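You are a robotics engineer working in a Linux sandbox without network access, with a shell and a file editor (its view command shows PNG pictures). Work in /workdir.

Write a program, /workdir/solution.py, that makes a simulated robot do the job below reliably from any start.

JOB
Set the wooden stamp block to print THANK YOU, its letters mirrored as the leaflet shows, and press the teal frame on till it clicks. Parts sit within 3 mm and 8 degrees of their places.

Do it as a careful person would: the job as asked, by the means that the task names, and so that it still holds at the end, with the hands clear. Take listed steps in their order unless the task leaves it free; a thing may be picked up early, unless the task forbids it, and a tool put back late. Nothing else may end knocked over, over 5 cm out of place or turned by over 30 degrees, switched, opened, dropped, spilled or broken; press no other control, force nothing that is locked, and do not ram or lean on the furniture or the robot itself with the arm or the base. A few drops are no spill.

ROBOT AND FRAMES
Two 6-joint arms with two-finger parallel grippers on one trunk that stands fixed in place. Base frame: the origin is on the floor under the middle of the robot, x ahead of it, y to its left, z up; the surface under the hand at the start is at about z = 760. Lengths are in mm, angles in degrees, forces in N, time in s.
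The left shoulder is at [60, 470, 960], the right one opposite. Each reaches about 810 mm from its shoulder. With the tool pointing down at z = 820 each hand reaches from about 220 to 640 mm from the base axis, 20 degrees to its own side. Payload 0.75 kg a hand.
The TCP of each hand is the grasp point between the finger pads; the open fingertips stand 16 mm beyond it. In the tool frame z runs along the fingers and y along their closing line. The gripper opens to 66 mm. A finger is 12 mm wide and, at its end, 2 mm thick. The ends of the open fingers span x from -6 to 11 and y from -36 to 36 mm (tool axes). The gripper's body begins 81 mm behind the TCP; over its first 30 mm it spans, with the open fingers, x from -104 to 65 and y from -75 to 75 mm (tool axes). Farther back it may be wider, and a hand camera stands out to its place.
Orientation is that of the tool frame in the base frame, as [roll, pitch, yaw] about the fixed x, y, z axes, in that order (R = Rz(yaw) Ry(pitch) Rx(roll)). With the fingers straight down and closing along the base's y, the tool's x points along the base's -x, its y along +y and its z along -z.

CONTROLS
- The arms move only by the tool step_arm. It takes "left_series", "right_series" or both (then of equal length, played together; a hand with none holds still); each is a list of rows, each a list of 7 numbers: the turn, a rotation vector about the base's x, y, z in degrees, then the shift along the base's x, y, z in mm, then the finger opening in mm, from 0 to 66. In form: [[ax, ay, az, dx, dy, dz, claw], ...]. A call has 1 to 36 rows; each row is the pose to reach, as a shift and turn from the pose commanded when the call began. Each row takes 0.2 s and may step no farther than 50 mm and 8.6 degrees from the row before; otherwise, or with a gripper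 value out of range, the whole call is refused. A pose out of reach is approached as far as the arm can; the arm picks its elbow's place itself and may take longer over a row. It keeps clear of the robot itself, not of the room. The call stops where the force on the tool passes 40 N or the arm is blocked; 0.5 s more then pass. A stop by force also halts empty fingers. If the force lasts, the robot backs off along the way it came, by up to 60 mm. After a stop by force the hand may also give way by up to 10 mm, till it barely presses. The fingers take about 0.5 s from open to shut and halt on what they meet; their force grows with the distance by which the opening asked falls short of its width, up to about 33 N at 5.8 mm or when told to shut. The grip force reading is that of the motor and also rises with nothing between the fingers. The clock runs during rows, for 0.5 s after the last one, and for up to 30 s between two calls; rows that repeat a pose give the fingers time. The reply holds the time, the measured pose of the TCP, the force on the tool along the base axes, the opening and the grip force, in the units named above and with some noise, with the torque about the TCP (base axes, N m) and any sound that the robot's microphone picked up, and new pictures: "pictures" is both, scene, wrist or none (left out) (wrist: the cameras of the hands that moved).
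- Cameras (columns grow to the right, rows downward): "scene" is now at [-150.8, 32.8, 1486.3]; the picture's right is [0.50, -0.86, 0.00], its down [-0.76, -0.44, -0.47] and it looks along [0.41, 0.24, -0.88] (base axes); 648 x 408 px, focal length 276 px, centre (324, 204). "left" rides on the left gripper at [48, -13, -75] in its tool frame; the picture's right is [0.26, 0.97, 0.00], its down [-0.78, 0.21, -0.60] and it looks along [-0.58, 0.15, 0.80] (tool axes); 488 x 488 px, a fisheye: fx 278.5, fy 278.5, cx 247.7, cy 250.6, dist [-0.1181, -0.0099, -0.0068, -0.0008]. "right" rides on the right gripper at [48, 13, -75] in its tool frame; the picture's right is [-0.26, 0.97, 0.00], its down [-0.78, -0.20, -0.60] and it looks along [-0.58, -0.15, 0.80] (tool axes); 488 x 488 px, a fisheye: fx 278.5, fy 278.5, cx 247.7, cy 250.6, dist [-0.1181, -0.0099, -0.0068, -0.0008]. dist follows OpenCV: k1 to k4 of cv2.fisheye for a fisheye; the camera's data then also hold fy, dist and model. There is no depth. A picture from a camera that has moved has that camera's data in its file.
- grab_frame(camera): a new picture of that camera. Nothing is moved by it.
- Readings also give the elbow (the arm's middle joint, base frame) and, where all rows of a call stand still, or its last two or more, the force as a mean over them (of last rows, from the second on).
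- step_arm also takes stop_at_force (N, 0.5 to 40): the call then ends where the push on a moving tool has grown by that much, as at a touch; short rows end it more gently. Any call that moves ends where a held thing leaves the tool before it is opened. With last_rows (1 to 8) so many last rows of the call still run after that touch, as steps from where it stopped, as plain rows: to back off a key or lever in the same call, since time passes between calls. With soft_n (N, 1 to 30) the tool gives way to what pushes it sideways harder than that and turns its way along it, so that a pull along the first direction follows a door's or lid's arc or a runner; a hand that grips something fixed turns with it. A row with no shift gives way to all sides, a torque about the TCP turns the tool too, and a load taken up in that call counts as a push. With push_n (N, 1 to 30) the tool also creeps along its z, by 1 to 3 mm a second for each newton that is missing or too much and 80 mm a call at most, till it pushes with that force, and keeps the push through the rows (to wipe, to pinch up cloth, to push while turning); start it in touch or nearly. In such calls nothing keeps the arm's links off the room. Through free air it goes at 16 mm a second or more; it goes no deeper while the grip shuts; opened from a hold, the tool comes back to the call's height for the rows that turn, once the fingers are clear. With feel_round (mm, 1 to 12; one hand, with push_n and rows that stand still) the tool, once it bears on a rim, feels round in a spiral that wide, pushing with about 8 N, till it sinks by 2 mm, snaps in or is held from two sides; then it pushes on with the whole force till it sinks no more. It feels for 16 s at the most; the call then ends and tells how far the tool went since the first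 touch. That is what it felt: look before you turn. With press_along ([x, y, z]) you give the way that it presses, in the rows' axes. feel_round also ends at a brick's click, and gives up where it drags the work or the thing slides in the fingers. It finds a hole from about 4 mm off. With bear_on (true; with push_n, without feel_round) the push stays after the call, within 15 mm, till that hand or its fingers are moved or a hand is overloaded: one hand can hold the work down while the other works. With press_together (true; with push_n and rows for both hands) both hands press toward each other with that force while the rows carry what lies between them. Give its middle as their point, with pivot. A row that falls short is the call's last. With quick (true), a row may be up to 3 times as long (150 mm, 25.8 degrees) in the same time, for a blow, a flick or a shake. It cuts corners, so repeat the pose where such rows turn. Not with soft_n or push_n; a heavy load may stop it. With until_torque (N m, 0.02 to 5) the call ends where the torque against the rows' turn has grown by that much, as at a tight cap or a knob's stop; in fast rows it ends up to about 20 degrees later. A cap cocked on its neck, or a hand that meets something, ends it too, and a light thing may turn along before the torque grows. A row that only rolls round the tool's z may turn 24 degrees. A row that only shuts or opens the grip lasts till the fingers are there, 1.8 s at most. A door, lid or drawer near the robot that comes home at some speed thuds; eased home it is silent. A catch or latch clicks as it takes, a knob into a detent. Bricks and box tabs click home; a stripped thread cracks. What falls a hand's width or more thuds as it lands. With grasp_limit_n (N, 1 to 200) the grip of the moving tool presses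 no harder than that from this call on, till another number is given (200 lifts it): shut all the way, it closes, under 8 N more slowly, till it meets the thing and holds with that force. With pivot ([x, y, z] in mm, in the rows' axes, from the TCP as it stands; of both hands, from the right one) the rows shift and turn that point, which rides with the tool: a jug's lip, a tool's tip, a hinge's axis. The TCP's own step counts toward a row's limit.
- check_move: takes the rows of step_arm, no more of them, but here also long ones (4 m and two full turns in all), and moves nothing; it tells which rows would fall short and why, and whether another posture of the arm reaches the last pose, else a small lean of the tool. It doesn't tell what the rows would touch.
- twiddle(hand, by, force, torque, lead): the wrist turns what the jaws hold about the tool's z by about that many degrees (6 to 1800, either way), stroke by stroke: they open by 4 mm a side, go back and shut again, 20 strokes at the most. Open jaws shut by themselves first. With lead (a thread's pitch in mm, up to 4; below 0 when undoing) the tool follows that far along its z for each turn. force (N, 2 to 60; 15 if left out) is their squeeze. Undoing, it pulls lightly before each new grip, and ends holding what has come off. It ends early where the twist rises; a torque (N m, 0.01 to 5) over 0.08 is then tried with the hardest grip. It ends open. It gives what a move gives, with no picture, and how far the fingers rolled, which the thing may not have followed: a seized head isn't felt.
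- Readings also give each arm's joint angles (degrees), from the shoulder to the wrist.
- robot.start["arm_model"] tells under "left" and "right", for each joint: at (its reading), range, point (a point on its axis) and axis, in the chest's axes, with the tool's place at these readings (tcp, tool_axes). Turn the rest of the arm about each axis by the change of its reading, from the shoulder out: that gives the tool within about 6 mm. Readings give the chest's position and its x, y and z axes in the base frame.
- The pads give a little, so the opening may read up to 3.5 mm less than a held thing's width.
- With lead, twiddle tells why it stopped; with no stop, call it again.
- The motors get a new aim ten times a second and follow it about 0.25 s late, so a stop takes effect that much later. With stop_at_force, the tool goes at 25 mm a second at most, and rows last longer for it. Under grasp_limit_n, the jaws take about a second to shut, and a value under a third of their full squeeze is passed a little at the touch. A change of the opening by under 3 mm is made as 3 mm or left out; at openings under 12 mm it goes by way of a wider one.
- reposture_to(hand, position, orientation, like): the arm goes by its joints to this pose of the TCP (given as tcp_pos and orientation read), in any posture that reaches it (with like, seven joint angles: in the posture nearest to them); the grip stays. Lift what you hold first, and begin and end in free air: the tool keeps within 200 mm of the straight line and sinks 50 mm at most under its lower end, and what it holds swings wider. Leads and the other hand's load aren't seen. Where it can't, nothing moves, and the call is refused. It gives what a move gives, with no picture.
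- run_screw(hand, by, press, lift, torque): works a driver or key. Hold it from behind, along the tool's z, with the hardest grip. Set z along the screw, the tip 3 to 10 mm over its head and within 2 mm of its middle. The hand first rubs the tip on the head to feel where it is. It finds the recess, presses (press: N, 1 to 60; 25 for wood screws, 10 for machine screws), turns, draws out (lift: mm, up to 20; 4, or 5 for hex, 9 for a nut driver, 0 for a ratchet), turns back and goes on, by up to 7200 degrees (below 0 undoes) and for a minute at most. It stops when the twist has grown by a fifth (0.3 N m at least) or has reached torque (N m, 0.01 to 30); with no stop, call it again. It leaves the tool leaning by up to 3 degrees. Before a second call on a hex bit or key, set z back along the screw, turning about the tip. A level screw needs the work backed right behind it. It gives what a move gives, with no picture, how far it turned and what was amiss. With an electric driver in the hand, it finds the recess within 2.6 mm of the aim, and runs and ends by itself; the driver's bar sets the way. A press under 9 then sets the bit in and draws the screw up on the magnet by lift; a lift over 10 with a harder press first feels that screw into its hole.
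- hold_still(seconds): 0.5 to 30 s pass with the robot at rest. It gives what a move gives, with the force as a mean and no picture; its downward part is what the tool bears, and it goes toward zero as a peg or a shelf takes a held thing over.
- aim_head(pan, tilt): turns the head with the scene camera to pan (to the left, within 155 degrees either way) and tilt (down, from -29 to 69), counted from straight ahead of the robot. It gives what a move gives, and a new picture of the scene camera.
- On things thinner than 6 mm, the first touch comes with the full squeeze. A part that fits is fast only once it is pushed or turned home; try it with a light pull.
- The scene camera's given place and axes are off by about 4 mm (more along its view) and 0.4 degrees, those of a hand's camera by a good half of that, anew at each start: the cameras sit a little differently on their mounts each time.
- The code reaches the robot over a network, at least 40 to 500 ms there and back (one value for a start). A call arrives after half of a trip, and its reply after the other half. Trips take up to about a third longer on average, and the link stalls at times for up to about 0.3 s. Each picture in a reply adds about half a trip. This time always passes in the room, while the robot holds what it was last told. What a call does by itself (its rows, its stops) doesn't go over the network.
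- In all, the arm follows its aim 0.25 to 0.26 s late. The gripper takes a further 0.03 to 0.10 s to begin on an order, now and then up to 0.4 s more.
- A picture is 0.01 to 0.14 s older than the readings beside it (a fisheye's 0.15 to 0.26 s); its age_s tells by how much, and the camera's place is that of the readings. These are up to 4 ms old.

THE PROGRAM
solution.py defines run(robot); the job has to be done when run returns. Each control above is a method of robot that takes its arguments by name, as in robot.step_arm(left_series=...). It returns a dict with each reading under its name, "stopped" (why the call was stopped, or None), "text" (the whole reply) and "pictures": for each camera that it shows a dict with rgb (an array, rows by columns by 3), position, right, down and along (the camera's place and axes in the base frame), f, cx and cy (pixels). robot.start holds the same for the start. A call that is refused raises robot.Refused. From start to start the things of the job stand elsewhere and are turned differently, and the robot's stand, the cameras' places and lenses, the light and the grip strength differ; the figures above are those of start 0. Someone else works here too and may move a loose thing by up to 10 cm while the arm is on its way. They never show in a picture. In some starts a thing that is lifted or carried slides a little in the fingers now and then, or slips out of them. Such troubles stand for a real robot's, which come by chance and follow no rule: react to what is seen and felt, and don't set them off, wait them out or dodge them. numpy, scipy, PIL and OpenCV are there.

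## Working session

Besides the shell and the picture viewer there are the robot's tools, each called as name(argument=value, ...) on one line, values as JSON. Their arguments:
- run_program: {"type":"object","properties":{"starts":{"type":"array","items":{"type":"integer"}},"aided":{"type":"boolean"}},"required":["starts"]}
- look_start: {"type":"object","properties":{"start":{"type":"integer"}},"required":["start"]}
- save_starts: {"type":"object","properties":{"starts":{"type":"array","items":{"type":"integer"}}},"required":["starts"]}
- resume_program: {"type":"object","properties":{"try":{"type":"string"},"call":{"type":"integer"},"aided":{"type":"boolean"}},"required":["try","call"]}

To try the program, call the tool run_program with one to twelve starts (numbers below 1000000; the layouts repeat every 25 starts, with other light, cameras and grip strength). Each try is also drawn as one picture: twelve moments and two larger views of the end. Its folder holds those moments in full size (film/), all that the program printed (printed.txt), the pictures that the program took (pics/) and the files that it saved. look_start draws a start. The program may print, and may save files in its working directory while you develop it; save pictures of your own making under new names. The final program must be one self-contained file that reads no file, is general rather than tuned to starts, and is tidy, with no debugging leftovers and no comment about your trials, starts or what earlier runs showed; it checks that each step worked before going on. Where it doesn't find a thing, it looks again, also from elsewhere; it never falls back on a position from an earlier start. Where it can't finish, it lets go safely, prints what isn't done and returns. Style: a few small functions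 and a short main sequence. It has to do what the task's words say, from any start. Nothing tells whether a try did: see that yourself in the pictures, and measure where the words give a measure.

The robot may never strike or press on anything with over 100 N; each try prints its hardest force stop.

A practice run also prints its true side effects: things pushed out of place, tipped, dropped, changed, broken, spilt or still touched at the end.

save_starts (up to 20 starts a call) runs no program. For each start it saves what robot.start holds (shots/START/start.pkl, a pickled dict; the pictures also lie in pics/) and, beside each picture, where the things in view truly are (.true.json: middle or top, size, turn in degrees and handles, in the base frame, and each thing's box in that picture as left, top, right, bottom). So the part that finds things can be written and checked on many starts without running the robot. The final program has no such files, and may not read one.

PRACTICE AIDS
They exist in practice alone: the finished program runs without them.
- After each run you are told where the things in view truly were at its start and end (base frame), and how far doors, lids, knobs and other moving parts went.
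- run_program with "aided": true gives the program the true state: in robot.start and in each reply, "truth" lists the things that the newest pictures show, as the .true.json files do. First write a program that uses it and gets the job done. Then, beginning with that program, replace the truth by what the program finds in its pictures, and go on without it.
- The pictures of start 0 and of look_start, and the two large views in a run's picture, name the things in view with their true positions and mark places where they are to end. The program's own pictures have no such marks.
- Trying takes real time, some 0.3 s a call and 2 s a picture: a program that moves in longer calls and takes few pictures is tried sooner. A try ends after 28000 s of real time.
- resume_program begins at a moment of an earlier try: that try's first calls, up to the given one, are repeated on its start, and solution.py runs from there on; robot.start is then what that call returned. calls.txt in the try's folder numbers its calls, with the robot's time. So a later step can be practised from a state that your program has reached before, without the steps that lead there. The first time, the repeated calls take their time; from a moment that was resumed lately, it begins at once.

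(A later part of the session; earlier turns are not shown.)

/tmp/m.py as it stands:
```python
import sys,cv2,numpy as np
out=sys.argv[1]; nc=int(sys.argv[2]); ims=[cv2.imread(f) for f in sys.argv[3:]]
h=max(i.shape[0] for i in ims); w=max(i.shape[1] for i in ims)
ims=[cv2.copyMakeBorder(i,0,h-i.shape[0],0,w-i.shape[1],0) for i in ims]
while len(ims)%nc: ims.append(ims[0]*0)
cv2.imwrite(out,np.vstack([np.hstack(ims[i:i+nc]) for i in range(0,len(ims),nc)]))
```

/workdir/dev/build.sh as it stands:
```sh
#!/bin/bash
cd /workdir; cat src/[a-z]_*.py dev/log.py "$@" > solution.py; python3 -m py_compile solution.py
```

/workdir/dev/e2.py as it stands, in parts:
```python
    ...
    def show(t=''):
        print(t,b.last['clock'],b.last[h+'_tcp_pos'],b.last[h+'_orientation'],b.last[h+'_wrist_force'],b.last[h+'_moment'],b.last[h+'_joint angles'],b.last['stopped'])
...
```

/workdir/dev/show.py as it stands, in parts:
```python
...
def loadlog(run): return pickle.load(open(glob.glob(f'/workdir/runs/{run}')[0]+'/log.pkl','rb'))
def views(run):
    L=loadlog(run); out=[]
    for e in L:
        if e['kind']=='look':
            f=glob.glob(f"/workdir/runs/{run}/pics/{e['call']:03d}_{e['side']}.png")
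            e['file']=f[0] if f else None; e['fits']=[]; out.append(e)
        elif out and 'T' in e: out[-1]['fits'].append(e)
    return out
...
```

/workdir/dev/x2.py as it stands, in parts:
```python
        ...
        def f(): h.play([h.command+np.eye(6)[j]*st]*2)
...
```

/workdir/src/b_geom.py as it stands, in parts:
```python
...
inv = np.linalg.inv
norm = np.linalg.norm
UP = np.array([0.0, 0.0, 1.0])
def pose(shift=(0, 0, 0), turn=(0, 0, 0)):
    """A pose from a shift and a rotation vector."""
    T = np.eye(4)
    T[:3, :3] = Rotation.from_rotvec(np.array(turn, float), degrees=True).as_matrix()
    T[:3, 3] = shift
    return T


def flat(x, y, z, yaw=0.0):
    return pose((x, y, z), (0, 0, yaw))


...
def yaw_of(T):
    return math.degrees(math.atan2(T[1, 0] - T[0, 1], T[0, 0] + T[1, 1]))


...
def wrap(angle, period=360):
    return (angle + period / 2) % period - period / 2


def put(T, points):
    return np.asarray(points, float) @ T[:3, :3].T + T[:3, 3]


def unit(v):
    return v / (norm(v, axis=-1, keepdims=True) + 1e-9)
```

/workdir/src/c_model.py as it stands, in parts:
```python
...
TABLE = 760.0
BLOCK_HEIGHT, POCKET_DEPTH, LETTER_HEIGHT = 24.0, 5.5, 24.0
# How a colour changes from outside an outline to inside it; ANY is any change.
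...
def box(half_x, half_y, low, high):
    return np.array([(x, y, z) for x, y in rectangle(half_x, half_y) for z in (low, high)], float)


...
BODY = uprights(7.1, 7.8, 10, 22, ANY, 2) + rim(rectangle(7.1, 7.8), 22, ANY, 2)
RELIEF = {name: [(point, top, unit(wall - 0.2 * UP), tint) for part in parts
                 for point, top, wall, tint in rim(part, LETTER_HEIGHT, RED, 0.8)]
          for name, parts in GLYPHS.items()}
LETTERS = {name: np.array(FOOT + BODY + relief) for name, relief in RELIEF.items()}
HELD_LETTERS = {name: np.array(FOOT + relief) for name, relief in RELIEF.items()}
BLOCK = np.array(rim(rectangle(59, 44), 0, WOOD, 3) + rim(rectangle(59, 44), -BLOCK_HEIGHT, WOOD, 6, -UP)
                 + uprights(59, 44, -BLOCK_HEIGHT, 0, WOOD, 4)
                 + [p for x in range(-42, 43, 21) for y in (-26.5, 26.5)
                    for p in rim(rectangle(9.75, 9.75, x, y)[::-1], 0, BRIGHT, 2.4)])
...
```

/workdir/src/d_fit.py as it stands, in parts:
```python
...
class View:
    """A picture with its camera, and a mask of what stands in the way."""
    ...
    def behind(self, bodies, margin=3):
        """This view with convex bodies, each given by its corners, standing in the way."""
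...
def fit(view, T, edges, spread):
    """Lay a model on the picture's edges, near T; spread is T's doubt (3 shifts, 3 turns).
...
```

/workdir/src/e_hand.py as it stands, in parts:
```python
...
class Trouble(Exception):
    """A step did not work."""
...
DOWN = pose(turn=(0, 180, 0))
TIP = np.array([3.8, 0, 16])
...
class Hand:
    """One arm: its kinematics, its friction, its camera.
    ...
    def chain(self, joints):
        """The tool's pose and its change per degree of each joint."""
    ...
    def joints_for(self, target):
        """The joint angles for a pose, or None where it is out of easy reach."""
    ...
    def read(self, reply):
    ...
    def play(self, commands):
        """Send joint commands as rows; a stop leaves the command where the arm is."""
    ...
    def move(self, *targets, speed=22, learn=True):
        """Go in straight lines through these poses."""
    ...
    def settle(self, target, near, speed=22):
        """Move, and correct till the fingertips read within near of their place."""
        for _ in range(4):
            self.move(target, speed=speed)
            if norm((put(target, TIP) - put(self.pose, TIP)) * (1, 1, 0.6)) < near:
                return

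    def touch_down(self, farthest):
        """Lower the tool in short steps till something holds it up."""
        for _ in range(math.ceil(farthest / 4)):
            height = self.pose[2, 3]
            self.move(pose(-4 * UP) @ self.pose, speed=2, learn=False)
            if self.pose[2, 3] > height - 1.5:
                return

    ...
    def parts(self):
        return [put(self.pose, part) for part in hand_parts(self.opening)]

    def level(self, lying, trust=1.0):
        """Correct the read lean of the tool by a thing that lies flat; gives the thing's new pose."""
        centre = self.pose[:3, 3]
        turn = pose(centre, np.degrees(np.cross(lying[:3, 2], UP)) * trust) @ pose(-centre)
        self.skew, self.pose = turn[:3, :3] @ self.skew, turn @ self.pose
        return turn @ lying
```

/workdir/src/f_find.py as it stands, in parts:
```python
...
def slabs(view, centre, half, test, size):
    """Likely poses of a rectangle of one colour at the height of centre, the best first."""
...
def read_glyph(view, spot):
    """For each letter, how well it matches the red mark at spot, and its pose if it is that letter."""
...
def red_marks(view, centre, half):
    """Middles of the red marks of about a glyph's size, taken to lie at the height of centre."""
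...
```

View /tmp/a.png

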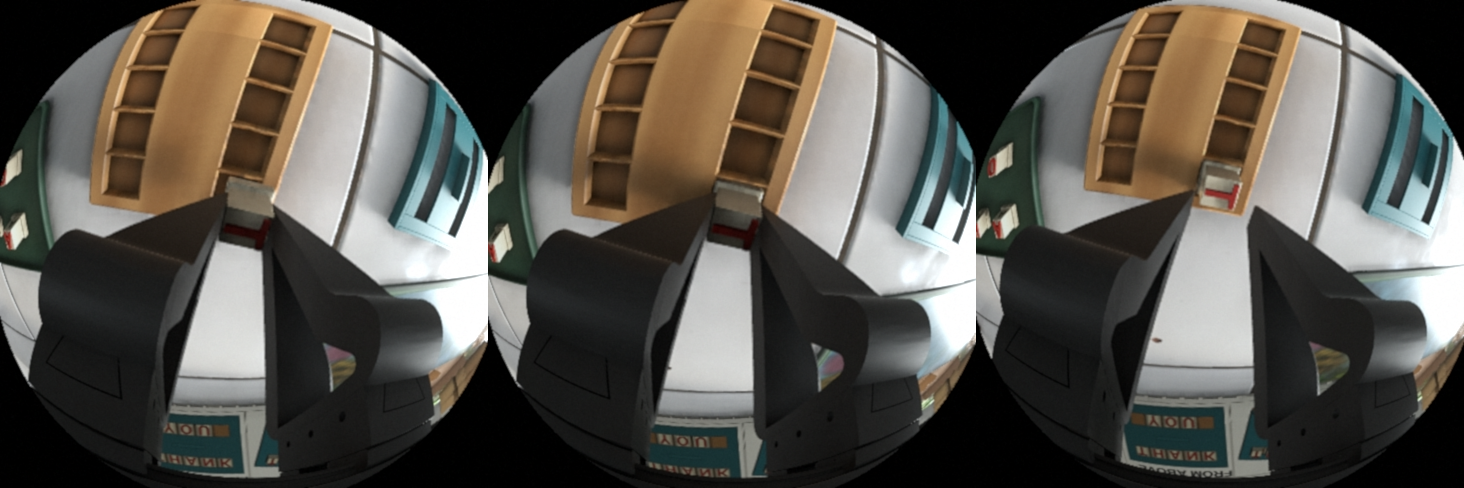

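```bash
cd /workdir; sed -i 's/24.0, 5.5, 24.0/24.0, 6.0, 24.0/' src/c_model.py
cat > src/g_job.py <<'EOF'

# ---------------------------------------------------------------- the job

# The pockets in the leaflet's order, in the block's frame.
POCKETS = {"T": (42, 26.5), "H": (21, 26.5), "A": (0, 26.5), "N": (-21, 26.5), "K": (-42, 26.5),
           "Y": (21, -26.5), "O": (0, -26.5), "U": (-21, -26.5)}
SYMMETRY = {"H": 180, "N": 180, "O": 90}
LETTER_BOX = box(9, 9, 0, LETTER_HEIGHT)
PARKING = {"left": (330, 290, 890), "right": (330, -290, 890)}


class Bench:
    """The two hands, and where the things were last seen."""

    def __init__(self, robot):
        self.robot = robot
        self.left, self.right = Hand(robot, "left"), Hand(robot, "right")
        self.block = None
        self.letters, self.seated = {}, []

    def seat(self, name):
        return self.block @ pose((*POCKETS[name], -POCKET_DEPTH))

    def use(self, hand):
        """Get the other hand out of this one's way."""
        other = self.left if hand is self.right else self.right
        spot = PARKING[other.side]
        if norm(other.pose[:3, 3] - spot) > 30:
            travel(other, flat(*spot, np.clip(yaw_of(other.pose @ DOWN), -100, 100)) @ DOWN)
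        return hand


def raised(T, height):
    return pose(height * UP) @ T


def nearest_turn(T, yaw, period):
    """T turned by a multiple of period, to come nearest to yaw."""
    return T @ flat(0, 0, 0, round(wrap(yaw - yaw_of(T)) / period) * period)


def grip_on(height, turn=0, lean=0):
    """The tool's pose on a thing, with the fingertips this high over its origin."""
    return flat(0, 0, height, turn) @ pose(turn=(0, lean, 0)) @ DOWN @ pose(-TIP)


LEFT_GRIP = grip_on(13.5)


def travel(hand, target, near=4):
    """Go to a pose by way of a height that clears all things."""
    if norm(target[:2, 3] - hand.pose[:2, 3]) > 15 and hand.pose[2, 3] < TABLE + 70:
        hand.move(raised(hand.pose, TABLE + 78 - hand.pose[2, 3]))
    hand.settle(target, near)


def easy(hand, T):
    """Whether the hand gets to a pose and 45 mm over it with room to spare."""
    joints = [hand.joints_for(raised(T, height)) for height in (0, 45)]
    return all(q is not None and q[1] < 61 and q[2] > 38 and abs(q[5]) < 160 for q in joints)


def sight_letters(bench, hand, around, half):
    """Note the poses of the loose letters that stand near a place; gives their names."""
    view, found = hand.look().behind(hand.parts()), {}
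    for mark in red_marks(view, np.r_[around[:2], TABLE + 26], half):
        name, (score, guess) = max(read_glyph(view, mark).items(), key=lambda item: item[1][0])
        if score > found.get(name, (0.78,))[0] and name not in bench.seated:
            guesses = [guess @ flat(0, 0, 0, yaw) for yaw in (range(0, 180, 15) if name == "O" else [0])]
            fits = [fit(view, g, LETTERS[name], (2, 2, 4, 2.5, 2.5, 4)) for g in guesses]
            found[name] = score, *max(fits, key=lambda f: f[1])
    for name, (score, letter, share) in found.items():
        note("letter", name=name, score=score, share=share, T=letter)
        if name in SYMMETRY:
            letter = nearest_turn(letter, yaw_of(bench.letters.get(name, bench.tray)), SYMMETRY[name])
        if share > 0.55 and norm(letter[:3, 3] - view.camera[:3, 3]) < 170 and len(found) == 1:
            letter = hand.level(letter, 0.5)
        bench.letters[name] = flat(*put(letter, (0, 0, 16)) - 16 * UP, yaw_of(letter))
    return list(found)


def lookouts(bench, places):
    """Bring a hand over each of these places in turn."""
    for x, y in places:
        hand = bench.left if y > 0 else bench.right
        shoulder = hand.pivots[1, :2]
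        spot = shoulder + unit((x, y) - shoulder) * min(500, norm((x, y) - shoulder))
        travel(bench.use(hand), flat(*spot, 905) @ DOWN, 15)
        hand.grip(66)
        yield hand, np.array([x, y])


def search_letter(bench, name):
    last = bench.letters.pop(name, bench.tray)[:2, 3]
    places = [last, bench.tray[:2, 3], *[(x, y) for y in (-170, -50, 70, 190) for x in (330, 460)]]
    for hand, place in lookouts(bench, places):
        if name in sight_letters(bench, hand, place, 150):
            return
    raise Trouble(f"the letter {name} is nowhere to be seen")


def pick(bench, hand, name, grip):
    """Take a standing letter; gives its pose in the tool's frame."""
    travel(bench.use(hand), raised(bench.letters[name] @ grip, 45))
    hand.grip(34)
    for height, near in ((18, 2.5), (0, 1.5)):
        if name not in sight_letters(bench, hand, bench.letters[name][:2, 3], 28):
            search_letter(bench, name)
            raise Trouble(f"{name} has been moved")
        hand.settle(raised(bench.letters[name] @ grip, height), near, speed=8)
    hand.grip(0)
    held = inv(hand.pose) @ bench.letters[name]
    hand.move(raised(hand.pose, 42), speed=12)
    if not 11 < hand.opening < 17:
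        raise Trouble(f"{name} is not in the fingers")
    return held


def ferry(bench, name):
    """Bring a letter to where the left hand reaches it upright."""
    letter = bench.letters[name]
    hand, grip = next((hand, grip_on(10, turn, lean * side)) for lean in (0, 6, 12, 18, 24, 30)
                      for hand in (bench.right, bench.left) for turn in (0, 90, -90, 180) for side in (1, -1)
                      if easy(hand, letter @ grip_on(10, turn, lean * side)))
    held = pick(bench, hand, name, grip)
    spots = [flat(315, -10, TABLE, yaw_of(letter) + turn) for turn in (0, 45, -45, 90, -90, 135, -135, 180)]
    spot = next(s for s in spots if easy(hand, s @ inv(held)) and easy(bench.left, s @ LEFT_GRIP))
    hand.move(raised(spot @ inv(held), 44))
    hand.settle(raised(spot @ inv(held), 7), 3, speed=12)
    hand.touch_down(20)
    hand.grip(34)
    bench.letters[name] = flat(*(hand.pose @ held)[:2, 3], TABLE, yaw_of(spot))
    hand.move(raised(hand.pose, 50))


def sight_block(bench, view, spread):
    view = view.behind([put(bench.seat(name), box(10, 10, 5, 24)) for name in bench.seated], 1)
    block, share = fit(view, bench.block, BLOCK, spread)
    if share < 0.55:
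        for guess in slabs(view, bench.block[:3, 3] - 4 * UP, 220, is_wood, (118, 88)):
            guess = nearest_turn(raised(guess, 4), yaw_of(bench.block), 180)
            block, share = max((block, share), fit(view, guess, BLOCK, (5, 5, 5, 2.5, 2.5, 3)), key=lambda f: f[1])
    note("block", share=share, T=block)
    if share < 0.45:
        raise Trouble("the block is not where it was")
    bench.block = bench.left.level(block)


def sight_both(bench, name, held, spread):
    hand = bench.left
    view = hand.look()
    letter, share = fit(view.behind(hand.parts()[::2], 0), hand.pose @ held, HELD_LETTERS[name], (1.5, 1, 1.5, 1.5, 2.5, 1.5))
    note("held", name=name, share=share, T=letter)
    held = inv(hand.pose) @ letter
    sight_block(bench, view.behind(hand.parts() + [put(letter, LETTER_BOX)]), spread)
    note("rel", name=name, T=inv(bench.seat(name)) @ hand.pose @ held, held=held)
    return held


def insert(bench, name, held):
    hand = bench.left

    def over(height):
        return bench.seat(name) @ pose((0, 0, POCKET_DEPTH + height)) @ inv(held)

    travel(hand, over(34))
    held = sight_both(bench, name, held, (4, 4, 4, 2, 2, 2))
    hand.settle(over(22), 2, speed=8)
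    for attempt in range(3):
        hand.settle(over(11), 2, speed=5)
        held = sight_both(bench, name, held, (1, 1, 1, 0.7, 0.7, 0.7))
        METHOD(bench, name, held, over)
        held = sight_both(bench, name, held, (1.5, 1.5, 1, 0.7, 0.7, 1.5))
        if (inv(bench.seat(name)) @ hand.pose @ held)[2, 3] < 3.5:
            break
    hand.grip(24)
    hand.move(raised(hand.pose, 30), speed=8)
    view = hand.look().behind(hand.parts())
    bench.seated.append(name)
    sight_block(bench, view, (2, 2, 2, 1, 1, 1))
    letter, share = fit(view, bench.seat(name), np.array(BODY + RELIEF[name]), (1.5, 1.5, 2, 2, 2, 3))
    note("seated", name=name, T=inv(bench.seat(name)) @ letter, share=share)


def by_feel(bench, name, held, over):
    hand = bench.left
    hand.move(over(2.5), speed=2, learn=False)
    note("start", T=inv(bench.seat(name)) @ hand.pose @ held)
    hand.read(hand.robot.step_arm(left_series=[[0, 0, 0, 0, 0, 0, 0]] * 4, push_n=6, feel_round=3))
    hand.command = hand.joints + hand.lag.mean(0)
    note("end", T=inv(bench.seat(name)) @ hand.pose @ held, force=hand.force)


def by_pecks(bench, name, held, over):
    hand = bench.left
    aim = np.zeros(3)
    for peck in range(8):
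        hand.move(pose(aim) @ over(9), speed=5, learn=False)
        hand.move(pose(aim) @ over(-3.5), speed=1.8, learn=False)
        at = inv(bench.seat(name)) @ hand.pose @ held
        note("end", T=at, force=hand.force)
        if at[2, 3] < POCKET_DEPTH - 2:
            hand.move(raised(hand.pose, -at[2, 3] - 1), speed=2, learn=False)
            return
        aim[:2] -= (0.8 if peck < 2 else 0.5) * (bench.block[:2, :2] @ at[:2, 3])


def set_letter(bench, name):
    if name not in bench.letters:
        search_letter(bench, name)
    if not easy(bench.left, bench.letters[name] @ LEFT_GRIP):
        ferry(bench, name)
    insert(bench, name, pick(bench, bench.left, name, LEFT_GRIP))


def run(robot):
    global METHOD
    bench = Bench(robot)
    scene = View(robot.start["pictures"]["scene"])
    bench.tray = nearest_turn(slabs(scene, np.array([450, -50, 766]), 300, is_green, (220, 130))[0], -90, 180)
    bench.block = nearest_turn(raised(slabs(scene, np.array([450, 150, 778]), 300, is_wood, (118, 88))[0], 6), -45, 180)
    travel(bench.use(bench.left), flat(*bench.block[:2, 3] + (-10, 10), 900, yaw_of(bench.block)) @ DOWN)
    sight_block(bench, bench.left.look().behind(bench.left.parts()), (8, 8, 5, 3, 3, 3))
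    for k, name in enumerate(POCKETS):
        METHOD = (by_pecks, by_feel)[k % 2]
        for attempt in range(3):
            try:
                set_letter(bench, name)
                break
            except Trouble as trouble:
                print(trouble)
                note("trouble", text=str(trouble))
EOF
cat > dev/log.py <<'EOF'

# ---- development logging
import pickle, time, traceback
LOG = []; CALLS = [0]
def note(kind, **data):
    LOG.append(dict(kind=kind, call=CALLS[0], **{k: (v.copy() if isinstance(v, np.ndarray) else v) for k, v in data.items()}))
class Spy:
    def __init__(s, robot): s._r = robot; s.start = robot.start; s.Refused = robot.Refused
    def __getattr__(s, k):
        def call(**kw):
            CALLS[0] += 1; rep = getattr(s._r, k)(**kw)
            extra = [l for l in rep['text'].split('\n') if not l.startswith(('clock', 'left', 'right', 'chest', 'head'))] if k != 'grab_frame' else []
            note('call', name=k, extra=extra, truth=rep.get('truth'), rep={a: b for a, b in rep.items() if a not in ('pictures', 'text', 'truth')})
            return rep
        return call
_look = Hand.look
def look(self):
    v = _look(self); note('look', side=self.side, pose=self.pose, mount=self.mount, opening=self.opening, grey=float(v.lens['rgb'][::7, ::7].mean())); return v
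Hand.look = look
_follow = Hand.follow
def follow(self, path, learn):
    q0 = self.joints.copy(); _follow(self, path, learn)
    note('follow', side=self.side, q0=q0, goal=path[-1], c=self.command, q=self.joints, n=len(path), lag=self.lag, learn=learn, miss=put(self.chain(self.joints)[0],TIP)-put(self.chain(path[-1])[0],TIP))
Hand.follow = follow
_run = run
def run(robot):
    try: _run(Spy(robot))
    except Exception: print(traceback.format_exc()[-700:])
    finally: pickle.dump(LOG, open('log.pkl', 'wb')); print('cpu', round(time.process_time()))
EOF
python3 - <<'EOF'
s=open('/workdir/dev/show.py').read()
s=s.replace('''    L=loadlog(run); out=[]
''','''    L=loadlog(run); out=[]; files=sorted(f for f in glob.glob(f"/workdir/runs/{run}/pics/*.png") if '/000_' not in f and 'scene' not in f)
    files.sort(key=lambda f:int(os.path.basename(f).split('_')[0]))
''').replace('''            f=glob.glob(f"/workdir/runs/{run}/pics/{e['call']:03d}_{e['side']}.png")
            e['file']=f[0] if f else None;''','''            e['file']=files[len(out)] if len(out)<len(files) else None;''')
open('/workdir/dev/show.py','w').write(s)
EOF
dev/build.sh
```

```text
(no output)
```

run_program(starts=[0,1])

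```text
start 0: the program ran to its end; ended at 685 s after 390 calls; force stops 0; side effects: none; picture: runs/013_start0/film.png
truly, at the start (base frame, mm): wooden stamp block middle [437.0, 171.0, 772.0], turned -90.0 degrees; letter a block middle [470.0, 22.0, 776.0], turned -90.0 degrees; letter h block middle [470.0, -26.0, 776.0], turned -90.0 degrees; letter k block middle [470.0, -74.0, 776.0], turned -90.0 degrees; letter n block middle [470.0, -122.0, 776.0], turned -90.0 degrees; letter o block middle [420.0, 22.0, 776.0], turned -90.0 degrees; letter t block middle [420.0, -26.0, 776.0], turned -90.0 degrees; letter u block middle [420.0, -74.0, 776.0], turned -90.0 degrees; letter y block middle [420.0, -122.0, 776.0], turned -90.0 degrees; teal keeper frame middle [369.0, 420.0, 770.0], turned 148.0 degrees; green type tray middle [445.0, -50.0, 765.0], turned -90.0 degrees; scalloped lunch box front wall middle [363.0, -452.0, 913.0], turned to 71.9 degrees (shut 0.0, open 90.0); scalloped lunch box left front flap middle [457.0, -479.0, 900.0], turned to 82.5 degrees (shut 0.0, open 90.0); scalloped lunch box right front flap middle [272.0, -487.0, 899.0], turned to 82.6 degrees (shut 0.0, open 90.0); rubber stamp middle [605.0, -395.0, 799.0], turned -82.0 degrees; scalloped lunch box middle [365.0, -503.0, 820.0], turned -178.0 degrees
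truly, at the end (base frame, mm): wooden stamp block middle [438.0, 171.0, 772.0], turned -91.0 degrees; letter a block middle [464.0, 171.0, 790.0], turned -91.0 degrees; letter h block middle [464.0, 150.0, 790.0], turned -91.0 degrees; letter k block middle [465.0, 213.0, 790.0], turned -90.0 degrees; letter n block middle [465.0, 192.0, 790.0], turned -91.0 degrees; letter o block middle [413.0, 171.0, 790.0], turned -90.0 degrees; letter t block middle [464.0, 129.0, 790.0], turned -91.0 degrees; letter u block middle [413.0, 192.0, 790.0], turned -90.0 degrees; letter y block middle [412.0, 151.0, 790.0], turned -90.0 degrees; teal keeper frame middle [369.0, 420.0, 770.0], turned 148.0 degrees; scalloped lunch box front wall middle [363.0, -452.0, 913.0], turned to 71.9 degrees (shut 0.0, open 90.0); scalloped lunch box right front flap middle [272.0, -487.0, 899.0], turned to 82.6 degrees (shut 0.0, open 90.0); scalloped lunch box middle [365.0, -503.0, 820.0], turned -178.0 degrees; green type tray middle [445.0, -50.0, 765.0], turned -90.0 degrees; scalloped lunch box right wall middle [265.0, -529.0, 845.0], turned to 69.4 degrees (shut 0.0, open 90.0); scalloped lunch box left wall middle [468.0, -521.0, 845.0], turned to 69.0 degrees (shut 0.0, open 90.0)
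truly, parts that move: scalloped lunch box front wall turns from 0 (shut) to 90 (open) degrees: 71.9 at the start, 71.9 to 71.9 on the way, 71.9 at the end; scalloped lunch box left front flap turns from 0 (shut) to 90 (open) degrees: 82.5 at the start, 82.5 to 82.5 on the way, 82.5 at the end; scalloped lunch box right front flap turns from 0 (shut) to 90 (open) degrees: 82.6 at the start, 82.6 to 82.6 on the way, 82.6 at the end; scalloped lunch box right wall turns from 0 (shut) to 90 (open) degrees: 69.4 at the start, 69.4 to 69.4 on the way, 69.4 at the end; scalloped lunch box left wall turns from 0 (shut) to 90 (open) degrees: 69 at the start, 69 to 69 on the way, 69 at the end
cpu 11

start 1: the program ran to its end; ended at 915 s after 421 calls; force stops 0; side effects: none; picture: runs/013_start1/film.png
truly, at the start (base frame, mm): wooden stamp block middle [396.0, 110.0, 772.0], turned -8.0 degrees; letter a block middle [470.0, -28.0, 776.0], turned -90.0 degrees; letter h block middle [470.0, -76.0, 776.0], turned -90.0 degrees; letter k block middle [470.0, -124.0, 776.0], turned -90.0 degrees; letter n block middle [470.0, -172.0, 776.0], turned -90.0 degrees; letter o block middle [420.0, -28.0, 776.0], turned -90.0 degrees; letter t block middle [420.0, -76.0, 776.0], turned -90.0 degrees; letter u block middle [420.0, -124.0, 776.0], turned -90.0 degrees; letter y block middle [420.0, -172.0, 776.0], turned -90.0 degrees; teal keeper frame middle [399.0, 288.0, 770.0], turned -8.0 degrees; scalloped lunch box front wall middle [363.0, -502.0, 913.0], turned to 71.9 degrees (shut 0.0, open 90.0); green type tray middle [445.0, -100.0, 765.0], turned -90.0 degrees; scalloped lunch box right front flap middle [272.0, -537.0, 899.0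], turned to 82.6 degrees (shut 0.0, open 90.0); scalloped lunch box middle [365.0, -553.0, 820.0], turned -178.0 degrees; rubber stamp middle [605.0, -445.0, 799.0], turned -82.0 degrees; scalloped lunch box right wall middle [265.0, -579.0, 845.0], turned to 69.4 degrees (shut 0.0, open 90.0)
truly, at the end (base frame, mm): wooden stamp block middle [395.0, 112.0, 772.0], turned -9.0 degrees; letter a block middle [400.0, 137.0, 790.0], turned -9.0 degrees; letter k block middle [358.0, 144.0, 790.0], turned -9.0 degrees; letter n block middle [379.0, 140.0, 790.0], turned -9.0 degrees; letter o block middle [391.0, 86.0, 790.0], turned -9.0 degrees; letter u block middle [370.0, 89.0, 790.0], turned -9.0 degrees; letter y block middle [412.0, 83.0, 790.0], turned -9.0 degrees; teal keeper frame middle [399.0, 288.0, 770.0], turned -8.0 degrees; scalloped lunch box front wall middle [363.0, -502.0, 913.0], turned to 71.9 degrees (shut 0.0, open 90.0); green type tray middle [445.0, -100.0, 765.0], turned -90.0 degrees; scalloped lunch box right front flap middle [272.0, -537.0, 899.0], turned to 82.6 degrees (shut 0.0, open 90.0); scalloped lunch box middle [365.0, -553.0, 820.0], turned -178.0 degrees; scalloped lunch box right wall middle [265.0, -579.0, 845.0], turned to 69.4 degrees (shut 0.0, open 90.0); rubber stamp middle [605.0, -445.0, 799.0], turned -82.0 degrees; ink pad middle [620.0, -565.0, 768.0], turned -86.0 degrees; lid stamp leaflet middle [801.0, 229.0, 896.0], turned -84.0 degrees
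truly, parts that move: scalloped lunch box front wall turns from 0 (shut) to 90 (open) degrees: 71.9 at the start, 71.9 to 71.9 on the way, 71.9 at the end; scalloped lunch box right front flap turns from 0 (shut) to 90 (open) degrees: 82.6 at the start, 82.6 to 82.6 on the way, 82.6 at the end; scalloped lunch box right wall turns from 0 (shut) to 90 (open) degrees: 69.4 at the start, 69.4 to 69.4 on the way, 69.4 at the end; scalloped lunch box left front flap turns from 0 (shut) to 90 (open) degrees: 82.5 at the start, 82.5 to 82.5 on the way, 82.5 at the end; scalloped lunch box left wall turns from 0 (shut) to 90 (open) degrees: 69 at the start, 69 to 69 on the way, 69 at the end
cpu 11
```

```bash
cd /workdir; python3 dev/show.py 013_start0 start,end,seated,extra,trouble | cut -c1-230; python3 dev/show.py 013_start1 start,end,seated,extra,trouble | cut -c1-230
```

```text
49 end T=[  1.1   0.0   3.3   0.1  -0.1   0.1] force=4.2
54 seated name=T T=[  0.2  -0.2   1.4   0.0   1.1  -0.3] share=0.72
107 start T=[ -0.6  -0.5   8.7  -0.0   0.1  -0.2]
108 ['the left tool went since the first touch: [-2.6, 0.5, 0.0]']
108 end T=[  0.6  -1.6   0.3   1.4  -0.8  -0.2] force=10.7
112 seated name=H T=[  1.4  -3.1   1.1   4.4  -0.2  -2.9] share=0.71
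171 end T=[ -0.4  -0.7   2.4  -0.2   0.4  -0.2] force=5.2
176 seated name=A T=[  0.1  -0.8   1.0  -0.2  -0.3   0.1] share=0.74
217 start T=[  0.9   0.5   8.8   0.0  -0.1  -0.0]
218 ['the left tool went since the first touch: [-0.6, -0.2, -5.8]', 'stopped in row 4 (left hand): it sank and bears again, or is held from two sides; the commanded pose is now the measured one']
218 end T=[  1.4   0.8   0.1   0.5   0.0  -0.3] force=4.1
222 seated name=N T=[  0.3  -0.6   1.4  -0.1   0.4   0.3] share=0.75
262 end T=[  0.2   1.0   3.3  -0.2   0.0  -0.1] force=5.7
267 seated name=K T=[ -0.1  -0.4   1.9   0.7  -1.4   0.6] share=0.78
306 start T=[  0.9   1.1   8.4   0.0  -0.1  -0.2]
307 ['the left tool went since the first touch: [-0.4, -0.9, -5.4]', 'stopped in row 4 (left hand): it sank and bears again, or is held from two sides; the commanded pose is now the measured one']
307 end T=[  1.9   1.0  -1.7   0.2  -0.3   0.2] force=3.7
311 seated name=Y T=[ -1.1   0.8   1.2   0.8   0.8   0.1] share=0.74
333 end T=[  0.5   1.4   2.6   0.0   0.1   0.3] force=4.7
338 seated name=O T=[ -0.6  -0.1   3.3  -0.7   0.0   2.5] share=0.72
385 start T=[  0.2   1.3   7.7   0.1  -0.3  -0.3]
386 ['the left tool went since the first touch: [-1.2, 0.0, -5.8]', 'stopped in row 4 (left hand): it sank and bears again, or is held from two sides; the commanded pose is now the measured one']
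386 end T=[  0.4   0.5  -0.3   0.4  -0.5  -0.0] force=0.8
390 seated name=U T=[  0.1   0.8   1.1   0.1  -0.6   0.7] share=0.81
50 end T=[  2.3  -1.4   5.0  -0.3  -0.5  -0.1] force=5.7
52 end T=[ -2.4   0.2   6.2  -0.2  -0.1  -0.1] force=14.0
54 end T=[  0.9   0.1   3.7  -0.3  -0.5   0.0] force=4.7
59 seated name=T T=[ -0.1   0.2   0.2   1.1   0.9   0.4] share=0.65
110 start T=[ -1.8   1.1   5.7   0.2   0.1   0.1]
111 ['the left tool went since the first touch: [4.3, 1.2, -6.2]', 'stopped in row 4 (left hand): it sank and bears again, or is held from two sides; the commanded pose is now the measured one']
111 end T=[  1.7   2.5  -3.5  -0.4   0.5  -0.2] force=3.1
115 seated name=H T=[ -0.3  -0.6   0.9   0.9  -0.0   0.4] share=0.69
171 end T=[ -0.4   0.4   3.3   0.1   0.3   0.1] force=4.9
176 seated name=A T=[ -0.5  -0.1   0.9   0.8  -0.3   0.4] share=0.67
217 start T=[ -1.0   0.3   7.7   0.2   0.3   0.1]
218 ['the left tool went since the first touch: [-1.0, -0.7, -0.2]']
218 end T=[  0.5  -1.7  -2.5   0.2  -0.8  -0.1] force=10.9
222 seated name=N T=[  0.4  -0.8   0.3   0.1  -0.9   1.2] share=0.67
268 end T=[ -1.3  -0.5   2.5  -0.1  -0.1  -0.1] force=5.3
273 seated name=K T=[ -1.1  -0.4   1.8   0.4  -0.5   0.0] share=0.73
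311 start T=[  0.6  -1.9  11.9  -0.3   0.3   0.1]
312 ['the left tool went since the first touch: [-6.1, 2.8, -5.3]', 'stopped in row 4 (left hand): it sank and bears again, or is held from two sides; the commanded pose is now the measured one']
312 end T=[ -4.3  -1.4  -1.3  -0.3  -0.5   0.3] force=3.4
316 seated name=Y T=[ -1.3   0.6   2.5  -0.1  -0.8   1.6] share=0.75
360 end T=[ -0.6  -6.3   7.9  -1.2   0.1   0.3] force=13.9
362 end T=[ -2.6   0.7   7.7  -1.0   0.8   0.3] force=11.8
364 end T=[  3.8  -2.2   8.4  -1.4  -0.0   0.5] force=8.0
366 end T=[  0.7   1.1   7.6  -1.1  -0.0   0.4] force=11.8
368 end T=[  0.1  -2.0   7.5  -1.3   0.2   0.3] force=10.6
370 end T=[ -0.6   3.3   8.4  -0.8   0.5   0.2] force=12.8
372 end T=[ -1.3   0.9   2.2  -0.7   0.7   0.2] force=5.8
377 seated name=O T=[ -1.6   0.0   3.8  -0.9  -0.5   1.7] share=0.74
416 start T=[  0.8  -0.4   9.4  -0.2   0.2   0.0]
417 ['the left tool went since the first touch: [-1.3, 4.9, -5.8]', 'stopped in row 4 (left hand): it sank and bears again, or is held from two sides; the commanded pose is now the measured one']
417 end T=[  4.2  -1.2  -1.6  -1.7  -1.9  -0.0] force=2.1
421 seated name=U T=[ -0.7   0.7   2.3  -0.1  -0.9   0.5] share=0.75
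```

View /workdir/runs/013_start1/film.png

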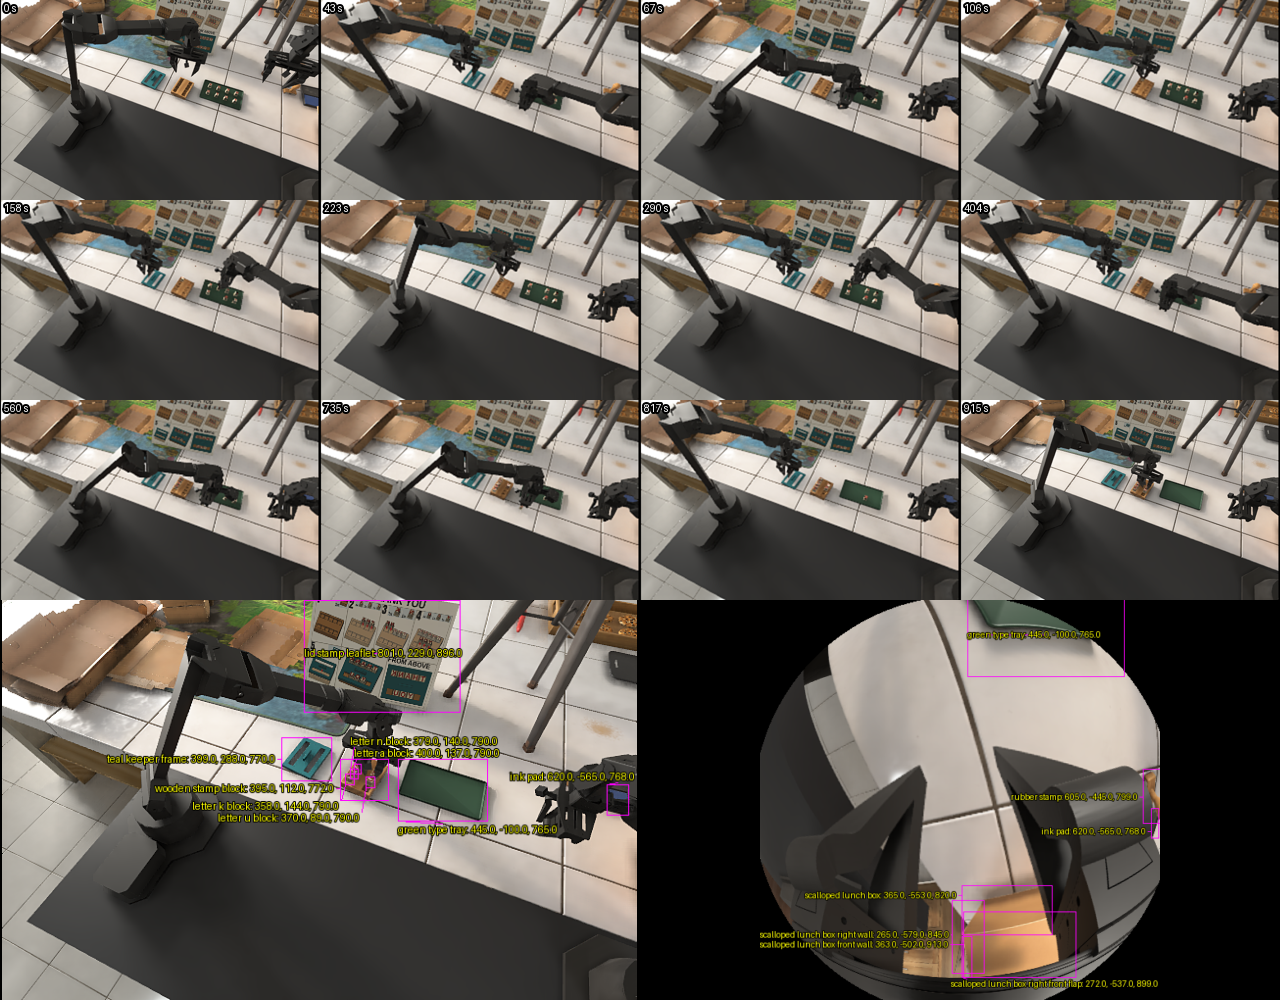

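```bash
cd /workdir; cat > dev/x3.py <<'EOF'
def _run(robot):
    bench = Bench(robot); h = bench.left
    t = {x['name']: x for x in robot.start['truth']}['teal keeper frame']
    F = flat(*t['centre'][:2], t['foot_top_z'][0], wrap(t['yaw'] + 30, 180) - 30)
    print(t)
    def shot(tag, T):
        if h.joints_for(T) is None: print('no', tag); return
        h.settle(T, 3); h.play([h.command]*5); h.look(); note('frame', tag=tag, T=F)
    shot('high', F @ grip_on(110))
    shot('mid', F @ grip_on(60))
    shot('low', F @ grip_on(35))
    shot('back', F @ pose((-50,0,0)) @ grip_on(40))
    shot('back lean', F @ pose((-75,0,0)) @ grip_on(20, 0, -22))
    for turn in (45, 90, -45, -90):
        shot(f'turn{turn}', F @ flat(0,0,0,turn) @ pose((-50,0,0)) @ grip_on(40))
    shot('side lean', F @ flat(0,0,0,90) @ pose((-65,0,0)) @ grip_on(20, 0, -22))
    shot('mid', F @ grip_on(60))
    h.grip(30)
    shot('low', F @ grip_on(30))
    shot('grip', F @ grip_on(12))
    h.grip(0); h.look(); print(h.opening)
    h.move(raised(h.pose, 60)); h.look()
    h.move(raised(h.pose, 40)); h.look()
    robot.aim_head(pan=30, tilt=45)
EOF
dev/build.sh dev/x3.py
```

```text
(no output)
```

run_program(starts=[1], aided=true)

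```text
start 1: the program ran to its end; ended at 145 s after 64 calls; force stops 0; side effects: stamp frame is still touched; picture: runs/014_start1/film.png
truly, at the start (base frame, mm): wooden stamp block middle [396.0, 110.0, 772.0], turned -8.0 degrees; letter a block middle [470.0, -28.0, 776.0], turned -90.0 degrees; letter h block middle [470.0, -76.0, 776.0], turned -90.0 degrees; letter k block middle [470.0, -124.0, 776.0], turned -90.0 degrees; letter n block middle [470.0, -172.0, 776.0], turned -90.0 degrees; letter o block middle [420.0, -28.0, 776.0], turned -90.0 degrees; letter t block middle [420.0, -76.0, 776.0], turned -90.0 degrees; letter u block middle [420.0, -124.0, 776.0], turned -90.0 degrees; letter y block middle [420.0, -172.0, 776.0], turned -90.0 degrees; teal keeper frame middle [399.0, 288.0, 770.0], turned -8.0 degrees; scalloped lunch box front wall middle [363.0, -502.0, 913.0], turned to 71.9 degrees (shut 0.0, open 90.0); green type tray middle [445.0, -100.0, 765.0], turned -90.0 degrees; scalloped lunch box right front flap middle [272.0, -537.0, 899.0], turned to 82.6 degrees (shut 0.0, open 90.0); scalloped lunch box middle [365.0, -553.0, 820.0], turned -178.0 degrees; rubber stamp middle [605.0, -445.0, 799.0], turned -82.0 degrees; scalloped lunch box right wall middle [265.0, -579.0, 845.0], turned to 69.4 degrees (shut 0.0, open 90.0)
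truly, at the end (base frame, mm): wooden stamp block middle [396.0, 110.0, 772.0], turned -8.0 degrees; letter a block middle [470.0, -28.0, 776.0], turned -90.0 degrees; letter h block middle [470.0, -76.0, 776.0], turned -90.0 degrees; letter k block middle [470.0, -124.0, 776.0], turned -90.0 degrees; letter n block middle [470.0, -172.0, 776.0], turned -90.0 degrees; letter o block middle [420.0, -28.0, 776.0], turned -90.0 degrees; letter t block middle [420.0, -76.0, 776.0], turned -90.0 degrees; letter u block middle [420.0, -124.0, 776.0], turned -90.0 degrees; letter y block middle [420.0, -172.0, 776.0], turned -90.0 degrees; teal keeper frame middle [399.0, 284.0, 868.0], turned -6.0 degrees; scalloped lunch box front wall middle [363.0, -502.0, 913.0], turned to 71.9 degrees (shut 0.0, open 90.0); green type tray middle [445.0, -100.0, 765.0], turned -90.0 degrees; scalloped lunch box right front flap middle [272.0, -537.0, 899.0], turned to 82.6 degrees (shut 0.0, open 90.0); scalloped lunch box middle [365.0, -553.0, 820.0], turned -178.0 degrees; lid stamp leaflet middle [801.0, 229.0, 896.0], turned -84.0 degrees; scalloped lunch box right wall middle [265.0, -579.0, 845.0], turned to 69.4 degrees (shut 0.0, open 90.0)
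truly, parts that move: scalloped lunch box front wall turns from 0 (shut) to 90 (open) degrees: 71.9 at the start, 71.9 to 71.9 on the way, 71.9 at the end; scalloped lunch box right front flap turns from 0 (shut) to 90 (open) degrees: 82.6 at the start, 82.6 to 82.6 on the way, 82.6 at the end; scalloped lunch box right wall turns from 0 (shut) to 90 (open) degrees: 69.4 at the start, 69.4 to 69.4 on the way, 69.4 at the end; scalloped lunch box left front flap turns from 0 (shut) to 90 (open) degrees: 82.5 at the start, 82.5 to 82.5 on the way, 82.5 at the end; scalloped lunch box left wall turns from 0 (shut) to 90 (open) degrees: 69 at the start, 69 to 69 on the way, 69 at the end
{'name': 'teal keeper frame', 'centre': [399.0, 288.0, 770.0], 'size': [125.0, 95.0, 21.0], 'yaw': -8.0, 'tilt': 0, 'foot_top_z': [760.0, 781.0]}
3.9
cpu 2
```

```bash
cd /workdir; python3 /tmp/m.py /tmp/a.png 4 $(ls runs/014_start1/pics/*_left.png | tail -n +2 | head -16); ls runs/014_start1/pics/*png | xargs -n1 basename | tr '\n' ' '
```

```text
000_left.png 000_right.png 000_scene.png 004_left.png 008_left.png 011_left.png 016_left.png 025_left.png 033_left.png 038_left.png 045_left.png 050_left.png 058_left.png 065_left.png 069_left.png 073_left.png 075_left.png 078_left.png 080_left.png 081_scene.png 
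```

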